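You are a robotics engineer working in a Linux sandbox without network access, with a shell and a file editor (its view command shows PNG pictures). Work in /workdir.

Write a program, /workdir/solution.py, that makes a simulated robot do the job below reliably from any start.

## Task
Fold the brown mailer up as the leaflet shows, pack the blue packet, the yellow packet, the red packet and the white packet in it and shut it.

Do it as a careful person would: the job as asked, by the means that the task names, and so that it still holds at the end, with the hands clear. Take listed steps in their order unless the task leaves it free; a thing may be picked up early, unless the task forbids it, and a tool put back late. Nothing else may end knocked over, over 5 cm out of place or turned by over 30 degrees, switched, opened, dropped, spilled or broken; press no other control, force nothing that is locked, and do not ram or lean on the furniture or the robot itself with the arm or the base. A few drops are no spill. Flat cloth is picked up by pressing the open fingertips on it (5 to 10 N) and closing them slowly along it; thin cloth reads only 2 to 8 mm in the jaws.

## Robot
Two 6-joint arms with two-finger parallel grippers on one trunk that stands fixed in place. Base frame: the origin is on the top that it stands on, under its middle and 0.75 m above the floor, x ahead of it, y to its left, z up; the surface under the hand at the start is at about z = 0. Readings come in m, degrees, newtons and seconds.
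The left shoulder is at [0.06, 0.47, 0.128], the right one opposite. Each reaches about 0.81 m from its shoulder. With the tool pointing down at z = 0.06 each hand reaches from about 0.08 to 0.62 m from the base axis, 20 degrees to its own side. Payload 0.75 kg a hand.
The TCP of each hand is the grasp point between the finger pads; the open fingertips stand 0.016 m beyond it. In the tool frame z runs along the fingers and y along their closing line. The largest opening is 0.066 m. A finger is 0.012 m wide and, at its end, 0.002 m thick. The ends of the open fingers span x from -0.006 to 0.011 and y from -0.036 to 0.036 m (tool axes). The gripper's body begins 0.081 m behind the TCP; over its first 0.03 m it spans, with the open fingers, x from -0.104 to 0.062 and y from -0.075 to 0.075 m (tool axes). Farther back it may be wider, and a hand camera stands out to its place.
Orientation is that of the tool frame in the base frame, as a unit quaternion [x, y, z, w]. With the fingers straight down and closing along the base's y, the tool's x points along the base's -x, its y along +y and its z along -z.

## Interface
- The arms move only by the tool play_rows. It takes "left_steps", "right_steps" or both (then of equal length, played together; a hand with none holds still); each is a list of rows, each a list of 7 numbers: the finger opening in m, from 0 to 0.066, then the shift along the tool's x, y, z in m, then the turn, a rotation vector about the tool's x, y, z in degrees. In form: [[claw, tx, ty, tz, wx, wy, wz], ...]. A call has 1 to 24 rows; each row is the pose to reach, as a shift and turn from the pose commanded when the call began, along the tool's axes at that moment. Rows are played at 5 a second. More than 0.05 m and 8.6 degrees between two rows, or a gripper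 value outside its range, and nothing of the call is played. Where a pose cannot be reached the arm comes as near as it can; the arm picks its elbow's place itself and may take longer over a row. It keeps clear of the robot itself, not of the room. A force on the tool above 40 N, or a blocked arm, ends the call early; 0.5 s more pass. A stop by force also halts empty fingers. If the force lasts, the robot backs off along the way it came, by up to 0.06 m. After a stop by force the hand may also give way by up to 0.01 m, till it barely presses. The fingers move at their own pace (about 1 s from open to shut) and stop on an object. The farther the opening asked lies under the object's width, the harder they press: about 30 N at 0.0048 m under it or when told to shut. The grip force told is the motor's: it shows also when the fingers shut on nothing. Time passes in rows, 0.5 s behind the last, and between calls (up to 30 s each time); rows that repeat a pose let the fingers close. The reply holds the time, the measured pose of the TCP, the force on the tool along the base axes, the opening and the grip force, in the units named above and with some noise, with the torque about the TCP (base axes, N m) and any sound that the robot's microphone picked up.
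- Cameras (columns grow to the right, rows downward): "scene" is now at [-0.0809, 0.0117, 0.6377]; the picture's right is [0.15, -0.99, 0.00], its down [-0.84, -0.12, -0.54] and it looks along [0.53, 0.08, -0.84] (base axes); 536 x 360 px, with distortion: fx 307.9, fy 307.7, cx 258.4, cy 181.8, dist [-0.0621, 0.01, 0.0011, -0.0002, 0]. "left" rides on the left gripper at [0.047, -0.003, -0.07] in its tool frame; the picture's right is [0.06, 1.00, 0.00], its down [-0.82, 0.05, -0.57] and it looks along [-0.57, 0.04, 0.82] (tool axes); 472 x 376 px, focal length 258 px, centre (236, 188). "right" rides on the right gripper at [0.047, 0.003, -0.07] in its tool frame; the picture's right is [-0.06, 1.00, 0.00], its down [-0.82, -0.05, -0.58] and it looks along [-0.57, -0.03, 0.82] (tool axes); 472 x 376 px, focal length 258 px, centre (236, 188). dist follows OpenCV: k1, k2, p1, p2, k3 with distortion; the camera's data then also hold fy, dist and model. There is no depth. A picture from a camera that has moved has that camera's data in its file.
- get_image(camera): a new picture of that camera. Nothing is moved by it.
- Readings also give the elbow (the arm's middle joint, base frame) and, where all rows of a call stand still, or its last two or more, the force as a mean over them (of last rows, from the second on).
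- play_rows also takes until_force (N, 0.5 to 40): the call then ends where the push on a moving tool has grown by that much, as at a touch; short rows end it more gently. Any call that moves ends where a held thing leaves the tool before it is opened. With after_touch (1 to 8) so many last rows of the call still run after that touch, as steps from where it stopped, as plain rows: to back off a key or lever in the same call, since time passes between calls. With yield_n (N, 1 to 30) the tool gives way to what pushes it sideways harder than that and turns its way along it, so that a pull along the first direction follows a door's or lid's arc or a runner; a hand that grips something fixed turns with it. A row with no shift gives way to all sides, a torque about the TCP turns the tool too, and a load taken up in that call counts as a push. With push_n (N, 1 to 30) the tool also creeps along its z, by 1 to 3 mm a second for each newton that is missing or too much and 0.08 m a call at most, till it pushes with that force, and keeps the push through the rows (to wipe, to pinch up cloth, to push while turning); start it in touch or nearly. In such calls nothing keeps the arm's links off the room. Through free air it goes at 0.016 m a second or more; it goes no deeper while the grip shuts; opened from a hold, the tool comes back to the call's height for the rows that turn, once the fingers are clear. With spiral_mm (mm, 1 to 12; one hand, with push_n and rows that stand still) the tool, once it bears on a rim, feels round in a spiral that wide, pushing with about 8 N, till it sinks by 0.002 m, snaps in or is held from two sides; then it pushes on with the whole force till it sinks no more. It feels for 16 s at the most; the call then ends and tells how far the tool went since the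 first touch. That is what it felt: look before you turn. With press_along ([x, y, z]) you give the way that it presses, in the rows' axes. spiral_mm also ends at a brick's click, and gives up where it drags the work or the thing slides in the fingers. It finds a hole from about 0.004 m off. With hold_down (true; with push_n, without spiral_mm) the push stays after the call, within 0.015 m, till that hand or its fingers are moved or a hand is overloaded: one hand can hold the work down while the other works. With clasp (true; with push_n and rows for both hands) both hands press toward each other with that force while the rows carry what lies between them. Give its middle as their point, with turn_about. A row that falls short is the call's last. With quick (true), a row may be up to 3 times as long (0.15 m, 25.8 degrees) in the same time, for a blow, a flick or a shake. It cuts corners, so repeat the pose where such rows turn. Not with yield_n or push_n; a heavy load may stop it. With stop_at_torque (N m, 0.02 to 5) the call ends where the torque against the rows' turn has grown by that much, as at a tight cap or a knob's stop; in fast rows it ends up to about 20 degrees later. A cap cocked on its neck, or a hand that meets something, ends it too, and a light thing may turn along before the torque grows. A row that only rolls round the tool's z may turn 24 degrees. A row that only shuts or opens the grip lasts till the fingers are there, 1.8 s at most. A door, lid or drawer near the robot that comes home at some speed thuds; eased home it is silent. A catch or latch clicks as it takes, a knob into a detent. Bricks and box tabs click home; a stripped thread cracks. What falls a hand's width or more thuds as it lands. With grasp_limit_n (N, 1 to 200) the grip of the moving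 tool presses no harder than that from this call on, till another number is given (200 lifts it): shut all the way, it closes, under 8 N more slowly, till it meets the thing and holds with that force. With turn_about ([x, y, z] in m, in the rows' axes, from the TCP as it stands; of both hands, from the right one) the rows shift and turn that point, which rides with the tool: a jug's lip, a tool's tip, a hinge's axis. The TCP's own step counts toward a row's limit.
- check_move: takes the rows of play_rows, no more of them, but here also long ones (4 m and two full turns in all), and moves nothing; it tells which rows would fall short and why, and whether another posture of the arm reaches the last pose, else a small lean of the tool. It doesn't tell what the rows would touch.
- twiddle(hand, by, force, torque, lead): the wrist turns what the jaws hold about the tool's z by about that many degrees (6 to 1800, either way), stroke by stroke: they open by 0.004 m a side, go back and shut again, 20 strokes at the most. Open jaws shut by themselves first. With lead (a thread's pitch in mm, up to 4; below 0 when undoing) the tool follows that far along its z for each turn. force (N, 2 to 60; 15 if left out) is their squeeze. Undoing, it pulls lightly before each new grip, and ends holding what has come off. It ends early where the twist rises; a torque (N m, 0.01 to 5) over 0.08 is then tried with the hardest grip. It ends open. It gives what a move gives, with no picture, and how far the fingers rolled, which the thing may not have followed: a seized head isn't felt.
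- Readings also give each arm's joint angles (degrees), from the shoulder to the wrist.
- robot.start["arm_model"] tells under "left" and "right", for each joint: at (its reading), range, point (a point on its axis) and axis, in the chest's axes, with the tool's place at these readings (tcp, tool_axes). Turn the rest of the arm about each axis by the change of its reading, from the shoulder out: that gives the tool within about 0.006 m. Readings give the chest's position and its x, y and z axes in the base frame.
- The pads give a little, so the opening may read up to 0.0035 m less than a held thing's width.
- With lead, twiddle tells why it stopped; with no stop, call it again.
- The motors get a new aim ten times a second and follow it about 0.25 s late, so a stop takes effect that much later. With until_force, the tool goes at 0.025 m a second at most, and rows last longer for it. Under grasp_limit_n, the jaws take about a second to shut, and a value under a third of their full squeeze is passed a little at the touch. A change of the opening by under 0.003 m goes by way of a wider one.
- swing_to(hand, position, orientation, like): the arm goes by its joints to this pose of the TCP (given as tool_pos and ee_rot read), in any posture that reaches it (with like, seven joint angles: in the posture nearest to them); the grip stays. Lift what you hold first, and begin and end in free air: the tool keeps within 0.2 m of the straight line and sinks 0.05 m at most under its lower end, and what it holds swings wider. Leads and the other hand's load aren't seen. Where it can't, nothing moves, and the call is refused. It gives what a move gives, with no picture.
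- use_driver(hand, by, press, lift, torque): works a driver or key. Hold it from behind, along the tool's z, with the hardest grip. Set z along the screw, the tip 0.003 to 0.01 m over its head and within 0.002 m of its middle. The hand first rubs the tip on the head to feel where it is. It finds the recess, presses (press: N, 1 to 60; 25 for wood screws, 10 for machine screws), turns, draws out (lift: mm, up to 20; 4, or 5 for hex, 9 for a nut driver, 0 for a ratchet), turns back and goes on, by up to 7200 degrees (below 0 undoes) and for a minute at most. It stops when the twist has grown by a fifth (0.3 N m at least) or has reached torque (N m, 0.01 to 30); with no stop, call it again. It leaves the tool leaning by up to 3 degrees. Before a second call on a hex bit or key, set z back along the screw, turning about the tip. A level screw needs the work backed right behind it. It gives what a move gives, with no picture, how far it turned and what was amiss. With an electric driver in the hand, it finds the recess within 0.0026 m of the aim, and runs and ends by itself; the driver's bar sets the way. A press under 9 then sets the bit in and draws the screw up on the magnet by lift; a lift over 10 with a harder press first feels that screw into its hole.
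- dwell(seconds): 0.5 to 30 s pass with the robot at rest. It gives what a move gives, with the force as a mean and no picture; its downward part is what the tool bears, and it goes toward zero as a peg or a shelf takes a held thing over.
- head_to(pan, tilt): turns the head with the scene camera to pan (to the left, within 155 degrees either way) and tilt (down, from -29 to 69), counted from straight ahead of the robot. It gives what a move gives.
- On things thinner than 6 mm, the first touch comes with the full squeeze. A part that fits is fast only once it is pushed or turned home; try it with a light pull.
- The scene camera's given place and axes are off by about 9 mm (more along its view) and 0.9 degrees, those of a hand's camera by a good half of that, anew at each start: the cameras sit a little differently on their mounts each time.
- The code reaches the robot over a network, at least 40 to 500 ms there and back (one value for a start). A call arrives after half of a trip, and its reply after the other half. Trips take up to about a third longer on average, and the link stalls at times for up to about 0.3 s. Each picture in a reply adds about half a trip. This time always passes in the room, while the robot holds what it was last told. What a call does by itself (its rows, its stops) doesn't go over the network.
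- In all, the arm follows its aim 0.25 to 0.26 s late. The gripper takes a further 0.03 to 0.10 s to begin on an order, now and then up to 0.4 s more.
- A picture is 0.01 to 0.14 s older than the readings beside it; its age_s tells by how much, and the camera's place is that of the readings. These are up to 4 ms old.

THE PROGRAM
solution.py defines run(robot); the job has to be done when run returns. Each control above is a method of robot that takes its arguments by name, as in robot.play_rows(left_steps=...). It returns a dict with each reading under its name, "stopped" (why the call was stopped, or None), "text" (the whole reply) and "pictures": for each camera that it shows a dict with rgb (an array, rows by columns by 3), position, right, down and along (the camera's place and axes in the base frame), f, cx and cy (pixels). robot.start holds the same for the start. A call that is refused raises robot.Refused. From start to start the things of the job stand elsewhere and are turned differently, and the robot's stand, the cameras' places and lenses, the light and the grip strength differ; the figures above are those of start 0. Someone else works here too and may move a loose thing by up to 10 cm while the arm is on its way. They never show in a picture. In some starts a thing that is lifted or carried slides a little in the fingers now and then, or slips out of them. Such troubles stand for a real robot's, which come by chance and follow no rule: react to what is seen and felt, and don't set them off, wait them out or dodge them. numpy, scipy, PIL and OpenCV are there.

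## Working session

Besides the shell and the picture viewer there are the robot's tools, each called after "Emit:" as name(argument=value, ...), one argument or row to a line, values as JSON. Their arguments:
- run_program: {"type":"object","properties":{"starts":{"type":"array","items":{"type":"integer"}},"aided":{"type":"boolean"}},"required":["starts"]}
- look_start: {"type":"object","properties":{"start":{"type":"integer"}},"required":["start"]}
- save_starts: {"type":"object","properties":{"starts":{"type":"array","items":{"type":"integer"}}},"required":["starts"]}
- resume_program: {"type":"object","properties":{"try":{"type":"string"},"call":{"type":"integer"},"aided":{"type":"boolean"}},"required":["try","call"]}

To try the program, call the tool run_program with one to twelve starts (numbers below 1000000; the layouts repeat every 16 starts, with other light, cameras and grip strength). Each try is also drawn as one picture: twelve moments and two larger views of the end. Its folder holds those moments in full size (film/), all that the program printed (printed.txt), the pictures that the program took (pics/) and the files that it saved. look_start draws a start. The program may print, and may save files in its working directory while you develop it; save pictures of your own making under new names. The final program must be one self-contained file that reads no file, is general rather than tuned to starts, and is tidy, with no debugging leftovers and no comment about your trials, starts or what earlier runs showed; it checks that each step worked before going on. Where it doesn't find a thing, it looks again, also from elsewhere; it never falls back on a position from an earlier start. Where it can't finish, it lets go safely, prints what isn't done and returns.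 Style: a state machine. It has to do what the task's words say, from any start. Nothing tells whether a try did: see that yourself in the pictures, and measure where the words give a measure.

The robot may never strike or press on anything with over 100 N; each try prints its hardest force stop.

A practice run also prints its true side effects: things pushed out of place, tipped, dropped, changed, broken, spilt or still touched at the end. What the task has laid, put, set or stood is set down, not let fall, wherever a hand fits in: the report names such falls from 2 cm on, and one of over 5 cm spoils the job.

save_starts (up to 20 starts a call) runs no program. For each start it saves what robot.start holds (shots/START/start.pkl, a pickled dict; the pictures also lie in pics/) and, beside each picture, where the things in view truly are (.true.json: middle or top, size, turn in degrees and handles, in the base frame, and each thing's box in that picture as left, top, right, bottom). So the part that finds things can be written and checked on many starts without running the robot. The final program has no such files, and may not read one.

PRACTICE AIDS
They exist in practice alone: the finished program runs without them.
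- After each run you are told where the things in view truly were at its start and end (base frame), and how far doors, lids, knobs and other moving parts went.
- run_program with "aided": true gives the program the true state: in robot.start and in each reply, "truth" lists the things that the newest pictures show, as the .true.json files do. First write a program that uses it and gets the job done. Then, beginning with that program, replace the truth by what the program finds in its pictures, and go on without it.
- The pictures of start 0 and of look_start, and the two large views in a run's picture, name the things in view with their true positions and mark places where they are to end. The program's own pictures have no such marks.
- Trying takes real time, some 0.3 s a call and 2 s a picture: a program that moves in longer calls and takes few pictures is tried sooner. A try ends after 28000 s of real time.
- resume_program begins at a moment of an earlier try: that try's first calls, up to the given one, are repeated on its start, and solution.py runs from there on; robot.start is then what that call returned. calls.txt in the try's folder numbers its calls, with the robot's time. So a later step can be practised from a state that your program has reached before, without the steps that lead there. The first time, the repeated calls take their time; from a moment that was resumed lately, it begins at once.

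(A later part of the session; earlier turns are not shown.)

```bash
cd /workdir; cat src/a_arm.py
```

```text
import itertools
from collections import namedtuple

import cv2
import numpy as np
from scipy.optimize import least_squares
from scipy.spatial.transform import Rotation

# ---------------------------------------------------------------- geometry
# Lengths are in mm and angles in degrees; a frame is a 4 x 4 matrix.

HANDS = ('left', 'right')
X, Y, Z = np.eye(3)


def sin(a):
    return np.sin(np.radians(a))


def cos(a):
    return np.cos(np.radians(a))


def heading(v):
    return float(np.degrees(np.arctan2(v[1], v[0])))


def wrap(a, period=360):
    return (a + period / 2) % period - period / 2


def unit(v):
    return v / (np.linalg.norm(v, axis=-1, keepdims=True) + 1e-12)


def frame(shift=(0, 0, 0), turn=(0, 0, 0)):
    T = np.eye(4)
    T[:3, :3] = cv2.Rodrigues(np.radians(np.array(turn, float)))[0]
    T[:3, 3] = shift
    return T


def rot(axis, angle):
    return frame(turn=axis * angle)


def flat(x, y, yaw):
    return frame((x, y, 0), Z * yaw)


def inv(T):
    return np.linalg.inv(T)


def at(T, points):
    return np.asarray(points, float) @ T[:3, :3].T + T[:3, 3]


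def turn_of(T):
    return Rotation.from_matrix(T[:3, :3]).as_rotvec(degrees=True)


def blend(A, B, t):
    T = A @ frame(turn=turn_of(inv(A) @ B) * t)
    T[:3, 3] = A[:3, 3] + (B[:3, 3] - A[:3, 3]) * t
    return T


# ---------------------------------------------------------------- arms

UPPER_ARM, FOREARM, WRIST_TO_TIP, TCP_TO_TIP, ELBOW_CRANK = 305.9, 300.0, 215.7, 16.0, 11.22
SHOULDER = {'left': np.array([60, 470, 128.]), 'right': np.array([60, -470, 128.])}
MIRROR = {'left': np.array([-1, 1, 1, -1, 1, -1]), 'right': np.ones(6)}
STIFFNESS = np.array([1150, 5000, 4500, 1300, 1800, 400.])  # N mm per degree
OPEN = 66.0

# A pose is that of the point midway between the fingertips; push is the force to exert there.
Step = namedtuple('Step', 'pose gap push', defaults=(None, (0, 0, 0)))


def links(hand, q):
    """Frames after each joint; the last one is that of the fingertips."""
    waist = frame(SHOULDER[hand], Z * q[0])
    upper = waist @ rot(Y, q[1] + ELBOW_CRANK)
    fore = upper @ frame(Z * UPPER_ARM, Y * (q[2] - ELBOW_CRANK - 90))
    roll = fore @ frame(X * FOREARM, X * q[3])
    pitch = roll @ rot(Y, q[4])
    return waist, upper, fore, roll, pitch, pitch @ frame(X * WRIST_TO_TIP, X * q[5]) @ rot(Y, 90)


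def forward(hand, q):
    return links(hand, q)[-1]


def inverse(hand, T):
    """Joint angles for a pose, elbow up and wrist bent down; None beyond reach."""
    w = at(T, -Z * WRIST_TO_TIP) - SHOULDER[hand]
    a, b, d = UPPER_ARM, FOREARM, np.linalg.norm(w)
    if d > a + b - 0.5:
        return None
    lean = np.arctan2(np.hypot(w[0], w[1]), w[2]) - np.arccos((a * a + d * d - b * b) / (2 * a * d))
    shoulder = np.degrees(lean) - ELBOW_CRANK
    elbow = 180 + ELBOW_CRANK - np.degrees(np.arccos((a * a + b * b - d * d) / (2 * a * b)))
    W = (rot(Z, heading(w)) @ rot(Y, shoulder + elbow - 90)).T @ T @ rot(Y, -90)
    wrist = np.arctan2(W[1, 0], -W[2, 0]), np.arccos(np.clip(W[0, 0], -1, 1)), np.arctan2(W[0, 1], W[0, 2])
    return np.array([heading(w), shoulder, elbow, *np.degrees(wrist)])


def joint_axes(hand, q):
    """Each joint's axis, and the fingertips' velocity per radian of it."""
    frames = links(hand, q)
    axes = np.array([F[:3, k] for F, k in zip(frames, (2, 1, 1, 0, 1, 2))])
    return axes, np.cross(axes, frames[-1][:3, 3] - [F[:3, 3] for F in frames])


def droop(hand, q, way):
    """How far each joint rests from its aim, by gravity and by friction against the way it moves."""
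    axes, _ = joint_axes(hand, q)
    tool = axes @ np.cross(axes[5], -Z)
    upper, fore = sin(q[1] + ELBOW_CRANK), cos(q[1] + q[2] - 90)
    rising = np.array([-.14, -.78 + .28 * upper + .87 * fore, -.49 + .58 * fore + .05 * tool[2],
                       -.18 + .51 * tool[3], -.23 + .17 * tool[4], -.24])
    falling = np.array([.14, .27 + 1.45 * upper + .8 * fore + .29 * tool[1], .03 + .98 * fore + .09 * tool[2],
                        .18 + .51 * tool[3], .23 + .17 * tool[4], .24])
    return (rising + falling) / 2 + way * (rising - falling) / 2


class Trouble(Exception):
    """A step did not work out."""


class Arm:
    """One arm: its calibration, where it is, and the pose that the robot was last told."""

    def __init__(self, hand, reply):
        self.hand = hand
        self.offsets, self.shift, self.mount_error = np.zeros(6), np.zeros(3), np.zeros(6)
        self.read(reply)
        self.gap = min(self.width + 0.1, OPEN)
        self.mount = inv(self.reported) @ camera_frame(reply['pictures'][hand])
        self.resync()

    def read(self, reply):
        h = self.hand
        self.reported = frame(1000 * np.array(reply[h + '_tool_pos']),
                              Rotation.from_quat(reply[h + '_ee_rot']).as_rotvec(degrees=True)) @ frame(Z * TCP_TO_TIP)
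        self.q = np.delete(reply[h + '_joint angles'], 2) * MIRROR[h]
        rest = self.reported[:3, 3] - forward(h, self.q)[:3, 3]
        self.q += np.degrees(np.linalg.pinv(joint_axes(h, self.q)[1].T) @ rest)
        self.force = np.array(reply.get(h + '_mean force', reply[h + '_force']))
        self.width = 1000 * reply[h + '_grip_width']

    def resync(self):
        self.told, self.way = self.reported, np.zeros(6)
        self.goal, self.goal_q, self.push = self.pose, self.q.copy(), np.zeros(3)

    def true_pose(self, q):
        return frame(self.shift) @ forward(self.hand, q + self.offsets)

    def joints_for(self, pose):
        q = inverse(self.hand, frame(-self.shift) @ pose)
        return None if q is None else q - self.offsets

    def reaches(self, pose):
        q = self.joints_for(pose)
        return q is not None and np.all(q > [-170, -100, 32, -170, 12, -168]) and np.all(q < [170, 67, 168, 170, 122, 168])

    @property
    def pose(self):
        return self.true_pose(self.q)

    @property
    def tip(self):
        return self.pose[:3, 3]

    @property
    def camera(self):
        return self.pose @ self.mount @ frame(self.mount_error[:3], self.mount_error[3:])

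    def calibrate(self, values):
        self.offsets, self.shift, self.mount_error = values[:6], values[6:9], values[9:]
        self.goal = self.true_pose(self.goal_q)

    def subdivide(self, steps, stride, twist):
        """The path through the steps, cut into rows."""
        rows, last = [], Step(self.goal, self.gap, self.push)
        for step in steps:
            step = step if isinstance(step, Step) else Step(step)
            step = Step(last.pose if step.pose is None else step.pose,
                        last.gap if step.gap is None else step.gap, np.array(step.push, float))
            change = inv(last.pose) @ step.pose
            n = max(np.linalg.norm(change[:3, 3]) / stride, np.linalg.norm(turn_of(change)) / twist,
                    abs(step.gap - last.gap) / 14, np.linalg.norm(step.push - last.push) / 8, 1)
            for t in np.linspace(0, 1, int(np.ceil(n - 1e-6)) + 1)[1:]:
                rows.append(Step(blend(last.pose, step.pose, t), last.gap + (step.gap - last.gap) * t,
                                 last.push + (step.push - last.push) * t))
            last = step
        return rows

    def aim(self, step):
        """The pose to tell the robot so that the fingertips truly get to the step."""
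        q = self.joints_for(step.pose)
        if q is None:
            raise Trouble(f'the {self.hand} hand cannot reach {np.round(step.pose[:3, 3])}')
        self.way = np.clip(self.way + (q - self.goal_q) / 0.1, -1, 1)
        self.goal, self.gap, self.push, self.goal_q = *step, q
        strain = joint_axes(self.hand, q)[1] @ step.push / STIFFNESS
        return forward(self.hand, q - droop(self.hand, q, self.way) + strain)

    def row(self, aim, gap):
        tcp = frame(-Z * TCP_TO_TIP)
        change = inv(self.told @ tcp) @ aim @ tcp
        return [float(v) for v in (np.clip(gap, 0, OPEN) / 1000, *change[:3, 3] / 1000, *turn_of(change))]


def camera_frame(picture):
    T = frame(1000 * np.array(picture['position']))
    T[:3, :3] = Rotation.from_matrix(np.column_stack([picture[k] for k in ('right', 'down', 'along')])).as_matrix()
    return T


class Rig:
    """The robot, driven in true fingertip poses."""

    def __init__(self, robot):
        self.robot = robot
        self.left, self.right = (Arm(h, robot.start) for h in HANDS)
        self.arms = {'left': self.left, 'right': self.right}
        self.head_error = np.zeros(6)
        self.heard = ''

    def take(self, reply):
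        for arm in self.arms.values():
            arm.read(reply)
        self.heard += reply['text']

    def move(self, arm, *steps, **options):
        return self.play({arm: steps}, **options)

    def play(self, paths, speed=130, twist=6.0, **options):
        """Moves the arms along their paths together; False if that was cut short."""
        rows = {arm: arm.subdivide(steps, speed / 5, twist) for arm, steps in paths.items()}
        count = max(len(r) for r in rows.values())
        for first in range(0, count, 24):
            aims, call = {}, {}
            for arm, r in rows.items():
                aims[arm] = [(arm.aim(s), s.gap) for s in (r + r[-1:] * count)[first:min(first + 24, count)]]
                call[arm.hand + '_steps'] = [arm.row(*a) for a in aims[arm]]
            reply = self.robot.play_rows(**call, **options)
            self.take(reply)
            for arm in rows:
                arm.told = aims[arm][-1][0]
            if reply['stopped'] or 'out of reach' in reply['text']:
                for arm in rows:
                    arm.resync()
                return False
        return True

    def look(self, camera):
        picture = self.robot.get_image(camera=camera)['pictures'][camera]
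        if camera == 'scene':
            return View(picture, camera_frame(picture) @ frame(self.head_error[:3], self.head_error[3:]))
        arm = self.arms[camera]
        return View(picture, arm.camera, arm)
```

```bash
cd /workdir; cat src/b_view.py; cat dev.py; cat an6.py
```

```text
# ---------------------------------------------------------------- pictures

def sample(image, pixels):
    p = np.float32(pixels).reshape(len(pixels), -1, 2)
    if not len(p):
        return np.zeros(pixels.shape[:-1] + image.shape[2:])
    values = cv2.remap(np.float32(image), p[..., 0], p[..., 1], cv2.INTER_LINEAR)
    return values.reshape(pixels.shape[:-1] + image.shape[2:])


class View:
    """A picture, the frame of its camera, and which of its pixels show card and which the mat."""

    def __init__(self, picture, camera, arm=None):
        self.picture, self.camera, self.arm = picture, camera, arm
        self.q = arm.q.copy() if arm else None
        self.rgb = np.float32(picture['rgb'])
        r, g, b = cv2.GaussianBlur(self.rgb, (0, 0), 1.0).transpose(2, 0, 1)
        self.card = np.float32((r > g) & (g > 1.1 * b) & (r > 50) & (r < 1.6 * g) & (b > 0.35 * r) & (r > 1.3 * b))
        self.mat = np.float32((g > 1.3 * r + 3) & (g > 0.85 * b))

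    def project(self, points, camera=None):
        p = self.picture
        local = at(inv(self.camera if camera is None else camera), points)
        x, y = (np.clip(local[..., k] / np.maximum(local[..., 2], 1), -3, 3) for k in (0, 1))
        if 'dist' in p:
            k1, k2, p1, p2, k3 = p['dist']
            r = x * x + y * y
            x, y = x * k + 2 * p1 * x * y + p2 * (r + 2 * x * x), y * k + p1 * (r + 2 * y * y) + 2 * p2 * x * y
        return np.stack([x * p['f'] + p['cx'] - .5, y * p.get('fy', p['f']) + p['cy'] - .5], -1)

    def inside(self, pixels, margin=2):
        return np.all((pixels >= margin) & (pixels <= np.array(self.rgb.shape[1::-1]) - 1 - margin), axis=-1)

    def normals(self, points, tangents, outward):
        """Pixels of points on edges, and the edges' outward normals in the picture."""
        pixels = self.project(points)
        n = unit((self.project(points + .1 * tangents) - pixels)[:, ::-1] * [1, -1])
        return pixels, n * np.sign(np.sum((self.project(points + .1 * outward) - pixels) * n, 1))[:, None]


# Points of a model, the pixels at which their edges were found, and those edges' normals.
Match = namedtuple('Match', 'points pixels normals')


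def misfit(view, match, camera):
    return np.sum((view.project(match.points, camera) - match.pixels) * match.normals, 1)


def along_edges(corners, spacing=5.0, inset=2.5):
    """Points along a chain of corners, and the chain's direction at each."""
    points, tangents = [], []
    corners = np.array(corners, float)
    for a, b in zip(corners, corners[1:]):
        length = np.linalg.norm(b - a)
        if length > 3 * inset:
            for t in np.linspace(inset, length - inset, max(2, int(length / spacing))):
                points.append(a + unit(b - a) * t)
                tangents.append(unit(b - a))
    return np.array(points), np.array(tangents)


# ---------------------------------------------------------------- the flat blank
# Its frame: origin under the middle of the floor, x to the right wall, y to the lid.

CARD = 3.0
RIGHT_OUTLINE = (
    [(0, -118.3), (7.8, -121.5), (11, -129.3), (104, -129.3)],
    [(106, -127.7), (143, -125.7), (167.5, -113.5), (167.5, -73)],
    [(173, -64.2), (239, -61.3), (239, -48), (242, -46), (242, -24.5), (239, -22.5), (239, 22.5),
     (242, 24.5), (242, 46), (239, 48), (239, 61.3), (173, 64.2)],
    [(167.5, 73), (167.5, 114), (143, 126.3), (110, 128.5)],
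    [(104, 135.7), (114, 140), (124, 147), (132, 156), (140, 167), (152, 188), (152, 235), (98.5, 252)],
    [(93, 261), (93, 298), (87.7, 310.7), (75, 316), (0, 316)])


def blank_edges():
    chains = [[(x, y, 0) for x, y in c] for c in RIGHT_OUTLINE] + [[(-x, y, 0) for x, y in c[::-1]] for c in RIGHT_OUTLINE]
    points, tangents = (np.vstack(part) for part in zip(*map(along_edges, chains)))
    return points, tangents, np.cross(tangents, Z)


EDGE_POINTS, EDGE_TANGENTS, EDGE_OUTWARD = blank_edges()


def outline_score(view, places, band, camera=None, shifts=np.zeros((1, 2))):
    """For each place or pixel shift: how much of the outline has card within it and mat without."""
    card = cv2.GaussianBlur(view.card - view.mat, (0, 0), 2)
    inner, outer = (sample(card, view.project(np.array([at(P, (EDGE_POINTS + side * band * EDGE_OUTWARD)[::2]) for P in places]), camera)
                           + shifts[:, None]) for side in (-1, 1))
    return np.mean(np.maximum(inner, 0) * np.maximum(-outer, 0) + np.minimum(inner, 0) - np.maximum(outer, 0), 1)


def find_blank(view):
    """Rough frame of the flat blank in a scene picture, or None."""
    cell, half = 8.0, 44
    xs, ys = np.arange(-400, 860, cell), np.arange(-600, 1000, cell)
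    ground = np.stack(np.meshgrid(xs, ys, [CARD], indexing='ij'), -1)[:, :, 0]
    plan = sample(view.card - view.mat, view.project(ground))
    right = np.vstack(RIGHT_OUTLINE)
    polygon = np.vstack([right, right[::-1] * [-1, 1]])
    best = (0, None)
    for yaw in range(0, 360, 3):
        shape = np.zeros((2 * half + 1,) * 2, np.float32)
        cv2.fillPoly(shape, [np.int32((polygon @ rot(Z, yaw)[:2, :2].T / cell + half)[:, ::-1] * 16)], 1, shift=4)
        scores = cv2.matchTemplate(plan, 2 * shape - cv2.dilate(shape, np.ones((7, 7))), cv2.TM_CCORR) / shape.sum()
        i, j = np.unravel_index(scores.argmax(), scores.shape)
        if scores[i, j] > best[0]:
            best = scores[i, j], flat(xs[i + half], ys[j + half], yaw)
    return best[1] if best[0] > 0.6 else None


def match_outline(view, place, search=0):
    """Finds the flat blank's outline in a picture, up to search pixels from where it is expected."""
    local = View(view.picture, inv(place) @ view.camera)
    if search:
        shifts = np.array(list(itertools.product(np.arange(-search, search + 1, 4.0), repeat=2)))
        rolled = [local.camera @ rot(Z, roll) for roll in (-6, -3, 0, 3, 6)]
        scores = np.array([outline_score(local, [np.eye(4)], 7, camera, shifts) for camera in rolled])
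        k, j = np.unravel_index(scores.argmax(), scores.shape)
        seen = EDGE_POINTS[local.inside(local.project(EDGE_POINTS, rolled[k]) + shifts[j])]
        wanted = local.project(seen, rolled[k]) + shifts[j]
        fit = least_squares(lambda a: np.r_[(local.project(seen, rolled[k] @ frame(a[:3], a[3:])) - wanted).ravel(), a[:3]], np.zeros(6))
        local.camera = rolled[k] @ frame(fit.x[:3], fit.x[3:])
    red = cv2.GaussianBlur(view.rgb[..., 0], (0, 0), 0.7)
    for reach in (20, 12, 6, 4, 3):
        facing = np.sum((local.camera[:3, 3] - EDGE_POINTS) * EDGE_OUTWARD, 1) > 0
        points = EDGE_POINTS + np.outer(np.where(facing, CARD / 2, CARD), Z)
        pixels, normals = local.normals(points, EDGE_TANGENTS, EDGE_OUTWARD)
        n = normals[:, None]
        line = pixels[:, None] + np.arange(-reach, reach + .1, .25)[:, None] * n
        drop = (sample(red, line - n) - sample(red, line + n)) * view.inside(line)
        drop *= (sample(view.card, line - 4 * n) > .5) * (sample(view.mat, line + 5 * n) > .5)
        found = drop.max(1) > 12
        if found.sum() < 40:
            return None
        match = Match(points[found], line[np.arange(len(line)), drop.argmax(1)][found], normals[found])
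        fit = least_squares(lambda a: np.r_[misfit(view, match, local.camera @ frame(a[:3], a[3:])), a * reach * .04],
                            np.zeros(6), loss='cauchy', f_scale=reach / 6)
        local.camera = local.camera @ frame(fit.x[:3], fit.x[3:])
    good = np.abs(misfit(view, match, local.camera)) < 1.5
    return Match(*(part[good] for part in match)) if good.mean() > 0.75 else None


# ---------------------------------------------------------------- calibration

FINGER_OUTLINE = [(14.2, 41.5, -20), (5.1, 34.0, 0), (5.1, 33, 0), (-4.6, 33, 0), (-11, 34.2, -30)]
ARM_SPREAD = np.r_[1.5, 1, 1, 3, 3, 3, 2, 2, 2, 4, 4, 4, .5, .5, .5]
HEAD_SPREAD = np.r_[6, 6, 10, .8, .8, .8]


def match_fingers(views, mount):
    """Finds the open fingers' ends, which stand still through all pictures of a hand camera."""
    view = View(views[0].picture, mount)
    light = np.mean([np.log(v.rgb.max(2) + np.ptp(v.rgb, axis=2) + 10) for v in views], 0)
    points, tangents = along_edges(FINGER_OUTLINE, 1.2, 1.5)
    points, tangents = (np.vstack([part, part * [1, -1, 1]]) for part in (points, tangents))
    middle = np.outer(np.sign(points[:, 1]), [0, 35, 0]) - 5 * Z
    pixels, normals = view.normals(points, tangents, unit(points - middle))
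    shifts = np.array(list(itertools.product(np.arange(-14, 14.1, .7), np.arange(-14, 14.1, .7), np.arange(-15, 15.1, 2.5))))
    soft = cv2.GaussianBlur(light, (0, 0), 1.5)
    tried = view.project(points - shifts[:, None] @ mount[:3, :3].T)
    rise = np.clip(sample(soft, tried + 3 * normals) - sample(soft, tried - 3 * normals), -.6, .6)
    n = normals[:, None]
    line = tried[rise.sum(1).argmax()][:, None] + np.arange(-5, 5.1, .25)[:, None] * n
    sharp = cv2.GaussianBlur(np.exp(light), (0, 0), 0.8)
    rise = sample(sharp, line + n) - sample(sharp, line - n)
    return Match(points, line[np.arange(len(line)), rise.argmax(1)], normals)


class Survey:
    """Fits the arms' joint offsets, the cameras' mounts and the blank's places to all pictures of it."""

    def __init__(self, rig):
        self.rig, self.places, self.sightings, self.fingers = rig, [], [], {}

    @property
    def place(self):
        return flat(*self.places[-1])

    def new_place(self, place):
        self.places.append(np.array([*place[:2, 3], heading(place[:3, 0])]))

    def add(self, view, search=0):
        match = match_outline(view, self.place, search)
        if match:
            self.sightings.append((view, len(self.places) - 1, match))
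        return match is not None

    def count(self, arm):
        return sum(view.arm is arm for view, _, _ in self.sightings)

    def solve(self):
        rig = self.rig

        def split(a):
            return dict(zip(HANDS, (a[:15], a[15:30]))), a[30:36], a[36:].reshape(-1, 3)

        def errors(a):
            arms, head, places = split(a)
            mounts = {h: rig.arms[h].mount @ frame(v[9:12], v[12:]) for h, v in arms.items()}
            parts = [misfit(view, match, mounts[h]) for h, (view, match) in self.fingers.items()]
            for view, k, match in self.sightings:
                if view.arm:
                    h = view.arm.hand
                    camera = frame(arms[h][6:9]) @ forward(h, view.q + arms[h][:6]) @ mounts[h]
                else:
                    camera = camera_frame(view.picture) @ frame(head[:3], head[3:])
                parts.append(misfit(view, match, inv(flat(*places[k])) @ camera))
            e = np.concatenate(parts)
            return np.r_[e / (1 + e * e / 4) ** .25 / 3, arms['left'] / ARM_SPREAD, arms['right'] / ARM_SPREAD, head / HEAD_SPREAD]

        start = np.concatenate([np.r_[arm.offsets, arm.shift, arm.mount_error] for arm in rig.arms.values()] + [rig.head_error] + self.places)
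        fit = least_squares(errors, start, method='lm', max_nfev=15 * len(start))
        arms, rig.head_error, places = split(fit.x)
        self.places = list(places)
        for h, values in arms.items():
            rig.arms[h].calibrate(values)
        return 3 * np.median(np.abs(fit.fun))
import glob,pickle
exec(''.join(open(f).read() for f in sorted(glob.glob('/workdir/src/[a-x]_*.py'))))
np.set_printoptions(suppress=True,precision=1,linewidth=200)
def load(r): return pickle.load(open(sorted(glob.glob(f'/workdir/runs/{r}*'))[0]+'/log.pkl','rb'))
def shot(i): return pickle.load(open(f'/workdir/shots/{i}/start.pkl','rb'))
class Fake:
    def __init__(s,start): s.start=start
exec(open('dev.py').read())
import time
M=[]
for i in range(16):
    d=shot(i); rig=Rig(Fake(d)); p=d['pictures']['scene']; v=View(p,camera_frame(p)); t=time.time(); B=find_blank(v); m=match_outline(v,B)
    print(i,B[:2,3],heading(B[:3,0]),m and len(m.points),round(time.time()-t,1),end=' | ')
    for h,a in rig.arms.items():
        v=View(d['pictures'][h],a.camera,a); m=match_fingers([v],a.mount)
        f=least_squares(lambda x:np.r_[misfit(v,m,a.mount@frame(x[:3],x[3:]))/3,x/ARM_SPREAD[9:]],np.zeros(6),loss='soft_l1')
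        print(a.mount[:3,:3]@f.x[:3],f.x[3:],round(np.median(abs(f.fun))*3,2),end=' '); M.append((a.mount[:3,:3]@f.x[:3],f.fun[:-6]*3))
    print()
for k in (0,1): print(np.mean([m[0] for m in M[k::2]],0),np.std([m[0] for m in M[k::2]],0)); print(np.median([m[1] for m in M[k::2]],0).reshape(2,-1)[:,::2])
print(a.q, inverse(h,a.reported))
```

```bash
cd /workdir; cat base.py; cat last.sh mont.py txt.py
```

```text
import numpy as np, pickle, time
from scipy.spatial.transform import Rotation as Rot, Slerp

def frame(z, y):
    z = np.array(z, float); z /= np.linalg.norm(z)
    y = np.array(y, float); y -= z * (y @ z); y /= np.linalg.norm(y)
    return Rot.from_matrix(np.column_stack([np.cross(y, z), y, z]))

class Bot:
    def __init__(s, robot):
        s.r = robot; s.last = robot.start
        s.cmd = {h: [np.array(s.last[h + '_tool_pos']), Rot.from_quat(s.last[h + '_ee_rot']), min(0.066, max(0, s.last[h + '_grip_width']))] for h in ('left', 'right')}
    def move(s, h, p=None, R=None, g=None, v=0.03, w=8.0, hold=0, **kw):
        p0, R0, g0 = s.cmd[h]
        p = p0 if p is None else np.array(p, float); R = R0 if R is None else R; g = g0 if g is None else g
        n = max(1, int(np.ceil(max(np.linalg.norm(p - p0) / v, np.degrees((R0.inv() * R).magnitude()) / w))))
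        sl = Slerp([0, 1], Rot.concatenate([R0, R]))
        path = [(p0 + (p - p0) * t, sl(t)) for t in np.arange(1, n + 1) / n] + [(p, R)] * hold
        while path:
            chunk, path = path[:24], path[24:]
            pc, Rc, _ = s.cmd[h]
            rows = [[g, *Rc.inv().apply(a - pc), *np.degrees((Rc.inv() * b).as_rotvec())] for a, b in chunk]
            s.last = s.r.play_rows(**{h + '_steps': [[float(x) for x in r] for r in rows]}, **kw)
            s.cmd[h] = [chunk[-1][0], chunk[-1][1], g]
            if 'out of reach' in s.last['text']: print('REACH', s.last['text'].split('out of reach')[1][40:160])
            if s.last['stopped']:
                print('STOP', s.last['stopped'])
                s.cmd[h] = [np.array(s.last[h + '_tool_pos']), Rot.from_quat(s.last[h + '_ee_rot']), g]
                break
        return s.last
    def swing(s, h, p, R):
        s.last = s.r.swing_to(hand=h, position=[float(x) for x in p], orientation=[float(x) for x in R.as_quat()])
        s.cmd[h][:2] = [np.array(p, float), R]
        return s.last
    def show(s, h, tag=''):
        r = s.last; p = np.array(r[h + '_tool_pos'])
        e = np.degrees((Rot.from_quat(r[h + '_ee_rot']) * s.cmd[h][1].inv()).as_rotvec())
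        print(tag, h[0], 't', r['time_s'], 'p', np.round(p * 1000, 1), 'err', np.round((p - s.cmd[h][0]) * 1000, 1), np.round(e, 1), 'F', r.get(h + '_mean force', r[h + '_force']), 'g', r[h + '_grip_width'])

SH = {'left': np.array([0.06, 0.47, 0.128]), 'right': np.array([0.06, -0.47, 0.128])}
SG = {'left': -1, 'right': 1}
R0 = np.array([[0, 0, 1], [0, 1, 0], [-1, 0, 0.]])
def ik(h, p, R):
    M = R.as_matrix(); w = np.array(p) - 0.1997 * M[:, 2] - SH[h]
    q1 = np.arctan2(w[1], w[0]); r = np.hypot(w[0], w[1]); d = np.hypot(r, w[2])
    a, b = 0.3059, 0.3
    if d > a + b: return None
    q2 = np.degrees(np.arctan2(r, w[2]) - np.arccos((a * a + d * d - b * b) / (2 * a * d))) - 11.22
    q4 = 180 - np.degrees(np.arccos((a * a + b * b - d * d) / (2 * a * b))) + 11.22
    W = Rot.from_euler('ZY', [q1, np.radians(q2 + q4 - 90)]).inv() * Rot.from_matrix(M @ R0.T)
    q5, q6, q7 = W.as_euler('XYX', degrees=True)
    s = SG[h]
    return np.array([s * np.degrees(q1), q2, 0, q4, s * q5, q6, s * q7])

class Logged:
    def __init__(s, robot):
        s._r = robot; s.start = robot.start; s.Refused = robot.Refused; s.log = [('start', {}, robot.start)]
    def __getattr__(s, n):
        def f(**kw):
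            r = getattr(s._r, n)(**kw); s.log.append((n, kw, r)); return r
        return f
    def save(s): pickle.dump(s.log, open('log.pkl', 'wb'))
def angles(r):
    o = []
    for t in r.get('truth', []):
        if t['name'] == 'brown mailer': o.append('M%s y%s t%s' % (t['centre'], t['yaw'], t['tilt']))
        elif 'now' in t and abs(t['now']) > 0.5: o.append(''.join(w[0] for w in t['name'].split()[2:]) + '=%g' % t['now'])
    return ' '.join(sorted(o))
def lean(az, tilt, roll=0):
    """tool z leaning by tilt from straight down toward azimuth az; roll 0: closing line level, housing on top"""
    return Rot.from_euler('ZY', [az, 180 - tilt], degrees=True) * Rot.from_euler('z', roll, degrees=True)
def tcp(tip, R, y=0): return np.array(tip) - R.apply([0.002, y, 0.016])
def run(robot):
    L = Logged(robot)
    try: main(L)
    finally: L.save()
def fk(h, q, jac=False):
    q = np.radians(np.array(q, float)[[0, 1, 3, 4, 5, 6]] if len(q) == 7 else np.array(q, float)); s = SG[h]
    E = lambda ax, a: Rot.from_euler(ax, a).as_matrix()
    A = E('z', s * q[0]); B = A @ E('y', q[1] + np.radians(11.22)); C = A @ E('y', q[1] + q[2] - np.pi / 2)
    el = SH[h] + 0.3059 * B[:, 2]; w = el + 0.3 * C[:, 0]
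    D = C @ E('x', s * q[3]); F = D @ E('y', q[4]); M = F @ E('x', s * q[5]) @ R0
    p = w + 0.1997 * M[:, 2]
    if not jac: return p, Rot.from_matrix(M)
    ax = [s * A[:, 2], A[:, 1], A[:, 1], s * C[:, 0], D[:, 1], s * F[:, 0]]; pt = [SH[h], SH[h], el, w, w, w]
    return np.array([[*np.cross(a, p - o), *a] for a, o in zip(ax, pt)]).T
#!/bin/bash
# last.sh cols scale [skip] : montage of the newest run's pictures
R=$(ls -d runs/* | tail -1); rm -f v/m.png; python3 mont.py v/m.png ${1:-4} ${2:-0.8} $(ls $R/pics/*.png | tail -n +${3:-4}); date; echo $R
import sys, numpy as np
from PIL import Image, ImageDraw
# mont.py out cols scale files...
out, cols, sc = sys.argv[1], int(sys.argv[2]), float(sys.argv[3])
ims = [Image.open(f).convert('RGB') for f in sys.argv[4:]]
ims = [i.resize((int(i.width*sc), int(i.height*sc)), Image.LANCZOS) for i in ims]
W = max(i.width for i in ims); H = max(i.height for i in ims)
o = Image.new('RGB', (W*cols, H*((len(ims)+cols-1)//cols)))
for k, i in enumerate(ims):
    ImageDraw.Draw(i).text((2, 2), '/'.join(sys.argv[4+k].split('/')[1:]), fill=(255, 255, 0))
    o.paste(i, (k % cols*W, k//cols*H))
o.save(out)
import pickle,sys,re,glob
L=pickle.load(open(sorted(glob.glob(f'runs/{sys.argv[1]}*'))[-1]+'/log.pkl','rb'))
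for i,(n,kw,r) in enumerate(L):
    x=[l for l in r['text'].split('\n') if not re.match(r'(time_s|left_|right_|chest|head pan|stops so far|left joints allow|right joints allow|taken)',l)]
    if x: print(i,n,r.get('time_s'),x)
```

View /workdir/start0/pics/000_scene.png

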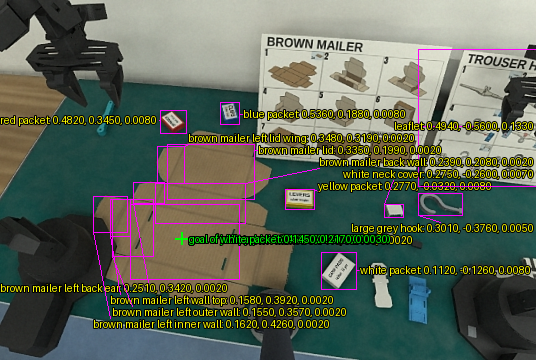

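```bash
cd /workdir; ls runs/008_start0 runs/008_start0/film runs/006_start0; ls v; cat solution.py | tail -40; cat shots/0/pics/*scene.true.json | head -c 5000
```

```text
runs/006_start0:
calls.txt
film
film.png
log.pkl
pics
printed.txt
solution.py

runs/008_start0:
calls.txt
film
film.png
log.pkl
out.txt
pics
printed.txt
solution.py

runs/008_start0/film:
00_0s.png
01_6s.png
02_19s.png
03_24s.png
04_31s.png
05_45s.png
06_51s.png
07_64s.png
08_70s.png
09_77s.png
10_90s.png
11_94s.png
all0.png
all1.png
m.png
def fk(h, q, jac=False):
    q = np.radians(np.array(q, float)[[0, 1, 3, 4, 5, 6]] if len(q) == 7 else np.array(q, float)); s = SG[h]
    E = lambda ax, a: Rot.from_euler(ax, a).as_matrix()
    A = E('z', s * q[0]); B = A @ E('y', q[1] + np.radians(11.22)); C = A @ E('y', q[1] + q[2] - np.pi / 2)
    el = SH[h] + 0.3059 * B[:, 2]; w = el + 0.3 * C[:, 0]
    D = C @ E('x', s * q[3]); F = D @ E('y', q[4]); M = F @ E('x', s * q[5]) @ R0
    p = w + 0.1997 * M[:, 2]
    if not jac: return p, Rot.from_matrix(M)
    ax = [s * A[:, 2], A[:, 1], A[:, 1], s * C[:, 0], D[:, 1], s * F[:, 0]]; pt = [SH[h], SH[h], el, w, w, w]
    return np.array([[*np.cross(a, p - o), *a] for a, o in zip(ax, pt)]).T

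def both(b, goals, hold=0, v=0.03):
    n = 1
    for h, (p, R) in goals.items():
        n = max(n, int(np.ceil(max(np.linalg.norm(p - b.cmd[h][0]) / v, np.degrees((b.cmd[h][1].inv() * R).magnitude()) / 8))))
    kw = {}
    for h, (p, R) in goals.items():
        p0, R0_, g = b.cmd[h]; d = np.r_[R0_.inv().apply(p - p0), np.degrees((R0_.inv() * R).as_rotvec())]
        kw[h + '_steps'] = [[float(x) for x in [g, *(d * min(1, k / n))]] for k in range(1, n + 1 + hold)]
    chk = b.r.check_move(**kw)
    if 'short' in chk['text']: print('SKIP', chk['text'][:300]); return
    b.last = b.r.play_rows(**kw)
    for h, (p, R) in goals.items(): b.cmd[h][:2] = [p, R]

def main(robot):
    b = Bot(robot)
    import sys; sys.stdout = open('out.txt', 'w', buffering=1)
    rng = np.random.default_rng(int(robot.start['pictures']['scene']['f'] * 10))
    b.move('right', [0.3, -0.35, 0.3])
    b.swing('right', [0.22, -0.05, 0.2], lean(70, 20, 0))
    b.swing('left', [0.28, 0.3, 0.2], lean(-40, 0, 0))
    for k in range(14):
        rl = [0, 60, 120, 60, 0, -60, -120, -60][k % 8]
        G = {'left': (np.array([0.27, 0.27, 0.14]) + rng.uniform(-1, 1, 3) * [.06, .06, .05], Rot.from_rotvec([*rng.uniform(-15, 15, 2), 0], degrees=True) * lean(-40, 0, rl)),
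             'right': (np.array([0.22, 0.02, 0.12]) + rng.uniform(-1, 1, 3) * [.04, .04, .04], Rot.from_rotvec([*rng.uniform(-12, 12, 2), 0], degrees=True) * lean(70, 15, rl))}
        both(b, G)
        robot.get_image(camera='left'); robot.get_image(camera='right')
        for j in range(3):
            both(b, {h: (p + rng.uniform(-1, 1, 3) * 0.02, Rot.from_rotvec(rng.uniform(-4, 4, 3), degrees=True) * R) for h, (p, R) in G.items()}, v=0.01)
    print(robot.check_move(right_steps=[[0.06, 0, 0, 0.01, 0, 0, 0]]))
{"time_s": 0.0, "things": [{"name": "brown mailer", "centre": [0.141, 0.218, 0.002], "size": [0.216, 0.133, 0.003], "yaw": -96.0, "tilt": 0, "foot_top_z": [0.0, 0.003], "box": [130, 204, 239, 279]}, {"name": "blue packet", "centre": [0.536, 0.188, 0.008], "size": [0.065, 0.042, 0.016], "yaw": -158.0, "tilt": 0, "foot_top_z": [0.0, 0.016], "box": [220, 102, 239, 124]}, {"name": "brown mailer inside", "top": [0.145, 0.217, 0.003], "size": [0.172, 0.106], "yaw": -96.0}, {"name": "yellow packet", "centre": [0.277, -0.032, 0.008], "size": [0.065, 0.042, 0.016], "yaw": -87.0, "tilt": 0, "foot_top_z": [0.0, 0.016], "box": [285, 189, 314, 209]}, {"name": "red packet", "centre": [0.482, 0.345, 0.008], "size": [0.065, 0.042, 0.016], "yaw": 49.0, "tilt": 0, "foot_top_z": [0.0, 0.016], "box": [160, 110, 186, 133]}, {"name": "white packet", "centre": [0.112, -0.126, 0.008], "size": [0.065, 0.042, 0.016], "yaw": -33.0, "tilt": 0, "foot_top_z": [0.0, 0.016], "box": [321, 252, 356, 289]}, {"name": "leaflet", "centre": [0.494, -0.56, 0.133], "size": [0.42, 0.193, 0.265], "yaw": -90.0, "tilt": 0, "foot_top_z": [0.0, 0.265], "box": [418, 49, 543, 186]}, {"name": "large grey hook", "centre": [0.301, -0.376, 0.005], "size": [0.056, 0.102, 0.01], "yaw": -10.0, "tilt": 0, "foot_top_z":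 [0.0, 0.011], "box": [418, 193, 462, 215]}, {"name": "brown mailer left back ear", "centre": [0.251, 0.342, 0.002], "handles": [[0.249, 0.367, 0.002]], "moves": "turns", "axis": [1.0, -0.1, 0.0], "pivot": [0.25, 0.312, 0.002], "now": 0.0, "shut_open": [90.0, 0.0], "box": [133, 182, 164, 203]}, {"name": "brown mailer left lid wing", "centre": [0.348, 0.319, 0.002], "handles": [[0.365, 0.339, 0.002]], "moves": "turns", "axis": [1.0, -0.1, 0.0], "pivot": [0.343, 0.295, 0.002], "now": 0.0, "shut_open": [90.0, 0.0], "box": [157, 146, 184, 183]}, {"name": "brown mailer left wall top", "centre": [0.158, 0.392, 0.002], "moves": "turns", "axis": [1.0, -0.1, 0.0], "pivot": [0.158, 0.388, 0.002], "now": 0.0, "shut_open": [90.0, 0.0], "box": [110, 199, 130, 236]}, {"name": "brown mailer left outer wall", "centre": [0.155, 0.357, 0.002], "moves": "turns", "axis": [1.0, -0.1, 0.0], "pivot": [0.152, 0.325, 0.002], "now": 0.0, "shut_open": [90.0, 0.0], "box": [112, 199, 153, 256]}, {"name": "brown mailer left inner wall", "centre": [0.162, 0.426, 0.002], "handles": [[0.164, 0.449, 0.002]], "moves": "turns", "axis": [1.0, -0.1, 0.0], "pivot": [0.159, 0.395, 0.002], "now": 0.0, "shut_open": [90.0, 0.0], "box": [93, 196, 127, 232]}, {"name": "white neck cover", "centre": [0.275, -0.26, 0.007], "size": [0.035, 0.027, 0.013], "yaw": -78.0, "tilt": 0, "foot_top_z": [0.0, 0.013], "box": [384, 204, 403, 217]}, {"name": "brown mailer back wall", "centre": [0.239, 0.208, 0.002], "moves": "turns", "axis": [-0.1, -1.0, 0.0], "pivot": [0.208, 0.211, 0.002], "now": -0.0, "shut_open": [90.0, 0.0], "box": [155, 183, 245, 223]}, {"name": "brown mailer lid", "centre": [0.335, 0.199, 0.002], "moves": "turns", "axis": [-0.1, -1.0, 0.0], "pivot": [0.27, 0.205, 0.002], "now": -0.0, "shut_open": [90.0, 0.0],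 "box": [167, 144, 254, 199]}]}
```

```bash
cd /workdir; ls runs/00[2-7]*/pics | head -120; ls pics
```

```text
runs/002_start0/pics:
000_left.json
000_left.png
000_right.json
000_right.png
000_scene.json
000_scene.png
006_right.json
006_right.png
008_right.json
008_right.png
011_right.json
011_right.png
013_right.json
013_right.png
015_right.json
015_right.png
018_right.json
018_right.png
020_right.json
020_right.png
024_scene.json
024_scene.png

runs/003_start0/pics:
000_left.json
000_left.png
000_right.json
000_right.png
000_scene.json
000_scene.png

runs/004_start0/pics:
000_left.json
000_left.png
000_right.json
000_right.png
000_scene.json
000_scene.png
006_left.json
006_left.png
008_left.json
008_left.png
011_left.json
011_left.png
013_left.json
013_left.png
016_left.json
016_left.png
018_left.json
018_left.png
019_scene.json
019_scene.png
020_right.json
020_right.png
024_right.json
024_right.png
026_right.json
026_right.png
028_right.json
028_right.png
030_right.json
030_right.png
033_right.json
033_right.png

runs/005_start0/pics:
000_left.json
000_left.png
000_right.json
000_right.png
000_scene.json
000_scene.png
013_right.json
013_right.png
014_scene.json
014_scene.png
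021_right.json
021_right.png
022_scene.json
022_scene.png
028_right.json
028_right.png
029_scene.json
029_scene.png
034_right.json
034_right.png
035_scene.json
035_scene.png
039_right.json
039_right.png
040_scene.json
040_scene.png
043_scene.json
043_scene.png

runs/006_start0/pics:
000_left.json
000_left.png
000_right.json
000_right.png
000_scene.json
000_scene.png
033_right.json
033_right.png
037_scene.json
037_scene.png
047_scene.json
047_scene.png
060_scene.json
060_scene.png
066_scene.json
066_scene.png

runs/007_start0/pics:
000_left.json
000_left.png
000_right.json
000_right.png
000_scene.json
```

View /workdir/runs/006_start0/film.png

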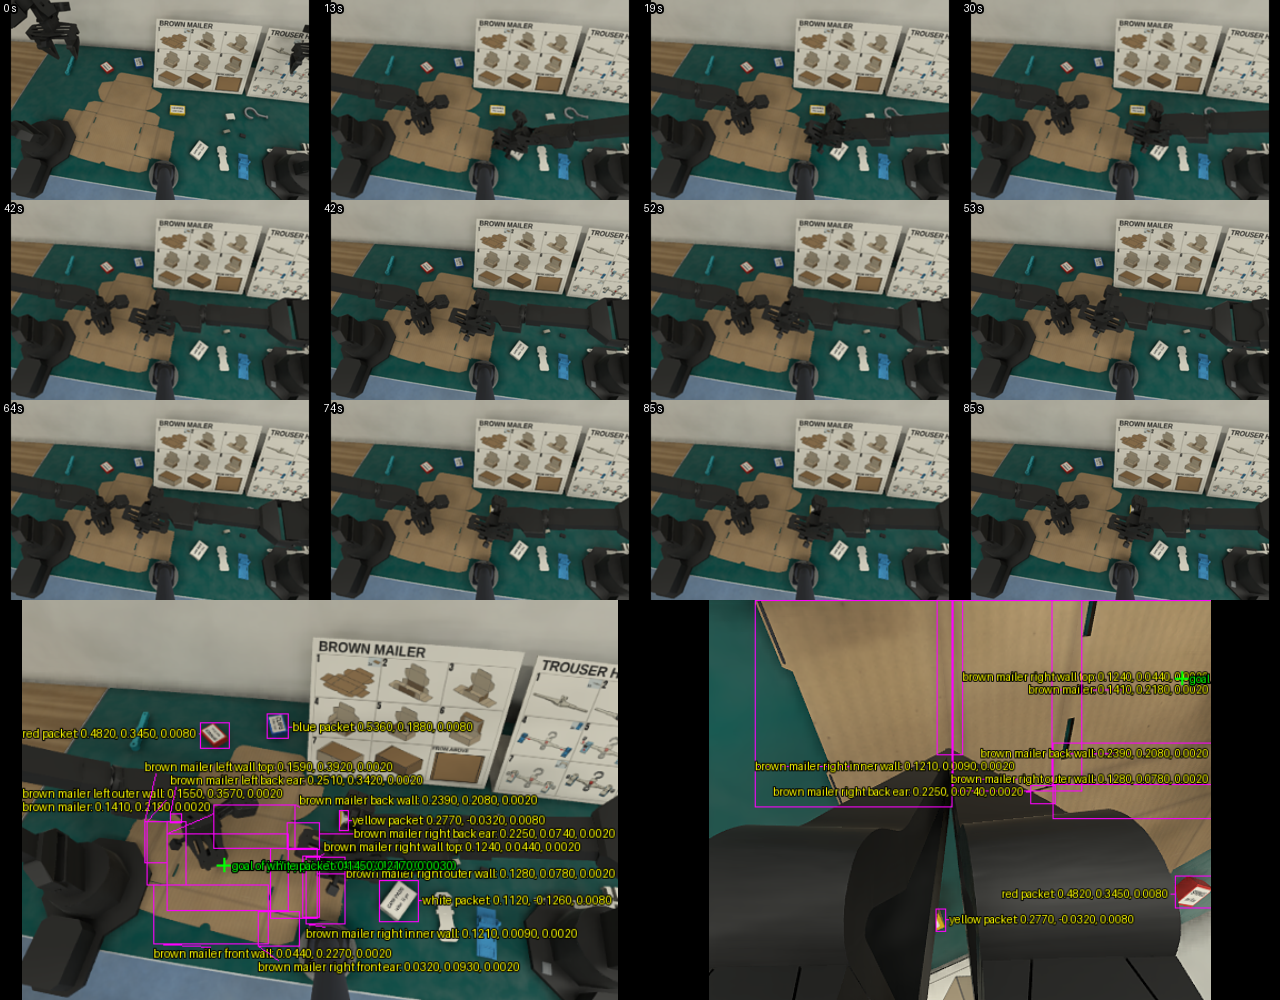

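```bash
cd /workdir; python3 mont.py v/m.png 3 1.0 runs/002_start0/pics/0{08,11,13,15,18,20}_right.png
```

```text
(no output)
```

View /workdir/v/m.png

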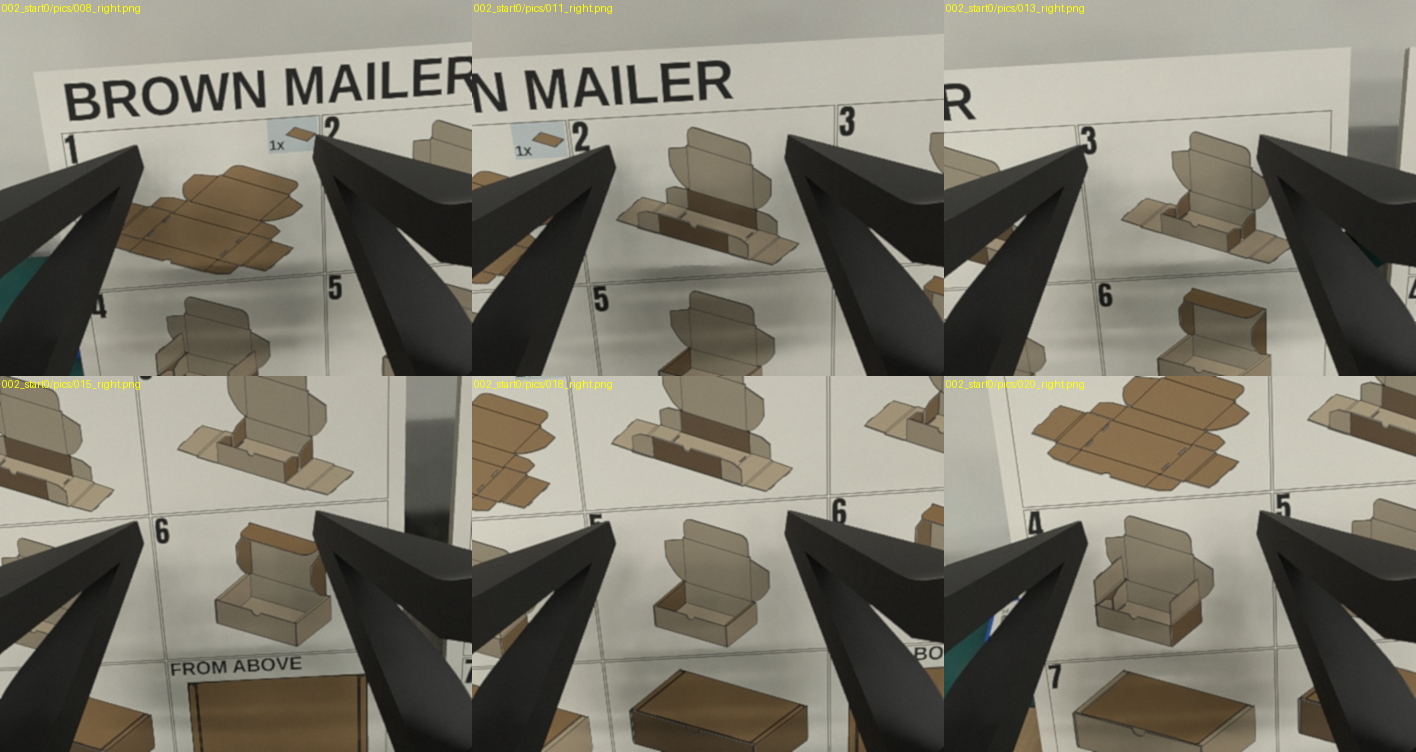

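```bash
cd /workdir; sed -i 's/^FINGER_OUTLINE = .*/FINGER_OUTLINE = [(10.5, 41.5, -20), (5.9, 34.0, 0), (5.9, 33, 0), (-4.3, 33, 0), (-11, 34.2, -30)]/' src/b_view.py; time python3 an6.py | tail -26
```

```text
0 [144. 216.] -96.0 270 0.5 | [-0.9  1.2  3.2] [-0.  0. -0.] 0.21 [-0.6  3.1 -1.4] [-0.1  0.1  0.1] 0.2 
1 [112. 272.] -63.000000000000014 220 0.6 | [-4.2 -0.5 -1.4] [-0.2 -0.2  0. ] 0.35 [-3.9 -2.1  1.9] [-0.1 -0.1 -0.1] 0.31 
2 [ 96. 288.] -87.0 259 0.4 | [ 0.1 -3.   2. ] [ 0.  -0.   0.1] 0.47 [ 0.1  6.3 -1.2] [-0.1  0.3  0.4] 0.3 
3 [176. 288.] -75.00000000000003 275 0.5 | [-5.   9.9  7.1] [-0.2  0.3  0.3] 0.3 [ 2.1 -5.5 -2.1] [ 0.  -0.2 -0.3] 0.23 
4 [248. 376.] -93.00000000000003 278 0.6 | [-5.6 -0.8  1.7] [-0.4  0.   0.1] 0.51 [ 5.1  3.9 -4.2] [0.  0.1 0.5] 0.22 
5 [136. 256.] -105.0 260 0.3 | [-2.9  1.4 -5. ] [-0.1  0.1  0. ] 0.28 [-1.1 -1.9 -0.8] [-0.1 -0.1 -0.3] 0.22 
6 [ 88. 256.] -93.00000000000003 249 0.3 | [-1.8 -2.4 -1.2] [-0.  -0.1  0.2] 0.33 [-14.6  -3.6  10.9] [-0.6 -0.1 -0.1] 0.42 
7 [160. 280.] -69.0 249 0.4 | [ 1.5 -0.2 -5.8] [-0.  -0.1 -0.1] 0.27 [-5.9  1.3 -2.8] [-0.2  0.   0.2] 0.24 
8 [192. 208.] 96.00000000000001 216 0.5 | [-7.9  2.3 10.7] [-0.2  0.1 -0.1] 0.42 [ 2.9 -4.8  0.2] [-0.1 -0.2  0.3] 0.22 
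9 [ 64. 280.] -93.00000000000003 190 0.5 | [-8.4 -0.3  4.9] [-0.2 -0.3  0. ] 0.58 [-8.5 -1.8  3.7] [-0.5 -0.1 -0.3] 0.43 
10 [ 64. 296.] -78.0 207 0.5 | [ 1.5 -1.9 -3.5] [-0.1 -0.1  0.2] 0.29 [-0.4 -5.5  0.6] [-0.2 -0.2 -0.2] 0.34 
11 [192. 248.] -84.00000000000003 259 0.5 | [-4.6  2.9  2.3] [-0.2  0.1 -0.2] 0.3 [-8.2  4.2  1.8] [-0.3  0.2  0.4] 0.27 
12 [ 88. 280.] -87.0 263 0.3 | [ 5.2 -1.8 -9. ] [-0.  -0.  -0.2] 0.24 [-3.3 -4.9  5.3] [-0.1 -0.1 -0.2] 0.3 
13 [208. 248.] -66.00000000000003 279 0.5 | [-8.9 -1.   6.9] [-0.5 -0.1  0.4] 0.44 [-2.4  0.4 -2.4] [-0.2  0.   0.5] 0.21 
14 [128. 216.] -66.00000000000003 279 0.4 | [-0.8  8.4 -2.7] [-0.1  0.4 -0.4] 0.34 [ 0.7  4.7 -5.2] [-0.1  0.1  0.2] 0.21 
15 [112. 264.] -114.0 243 0.5 | [-5.8  1.4  6.8] [-0.1  0.1 -0.2] 0.27 [-1.2 -3.3  5.1] [-0.1 -0.2 -0.1] 0.25 
[-3.   1.   1.1] [3.9 3.5 5.3]
[[ 0.1  0.1 -0.  -0.1 -0.2 -0.1 -0.1 -0.2 -0.1  0.4  0.3  0.2  0.5  0.3  0.3  0.1  0.1  0.1  0.  -0.1 -0.2 -0.2 -0.3 -0.3 -0.4 -0.5]
 [-0.2 -0.1 -0.2 -0.5 -0.4 -0.3 -0.1 -0.4 -0.2  0.4  0.4  0.6  0.4  0.3  0.4  0.2  0.1  0.  -0.1 -0.1 -0.1 -0.3 -0.3 -0.4 -0.5 -0.4]]
[-2.5 -0.6  0.6] [4.8 3.9 4. ]
[[ 0.2  0.  -0.1 -0.1 -0.3 -0.1 -0.2 -0.2 -0.4  0.3  0.2  0.3  0.2  0.3  0.3  0.1 -0.   0.  -0.  -0.1 -0.1 -0.2 -0.4 -0.2 -0.4 -0.4]
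 [ 0.2  0.3 -0.1  0.2 -0.1  0.  -0.1 -0.1 -0.   0.3  0.3  0.2  0.2  0.3  0.2  0.2  0.1  0.2 -0.  -0.  -0.2 -0.2 -0.3 -0.3 -0.4 -0.5]]
[ 0.1 -3.7 99.1 -0.1 85.4 -0.3] [ 0.1 -3.8 99.2 -0.1 85.4 -0.2]
real	0m26.446s
user	0m13.150s
sys	0m3.266s
```

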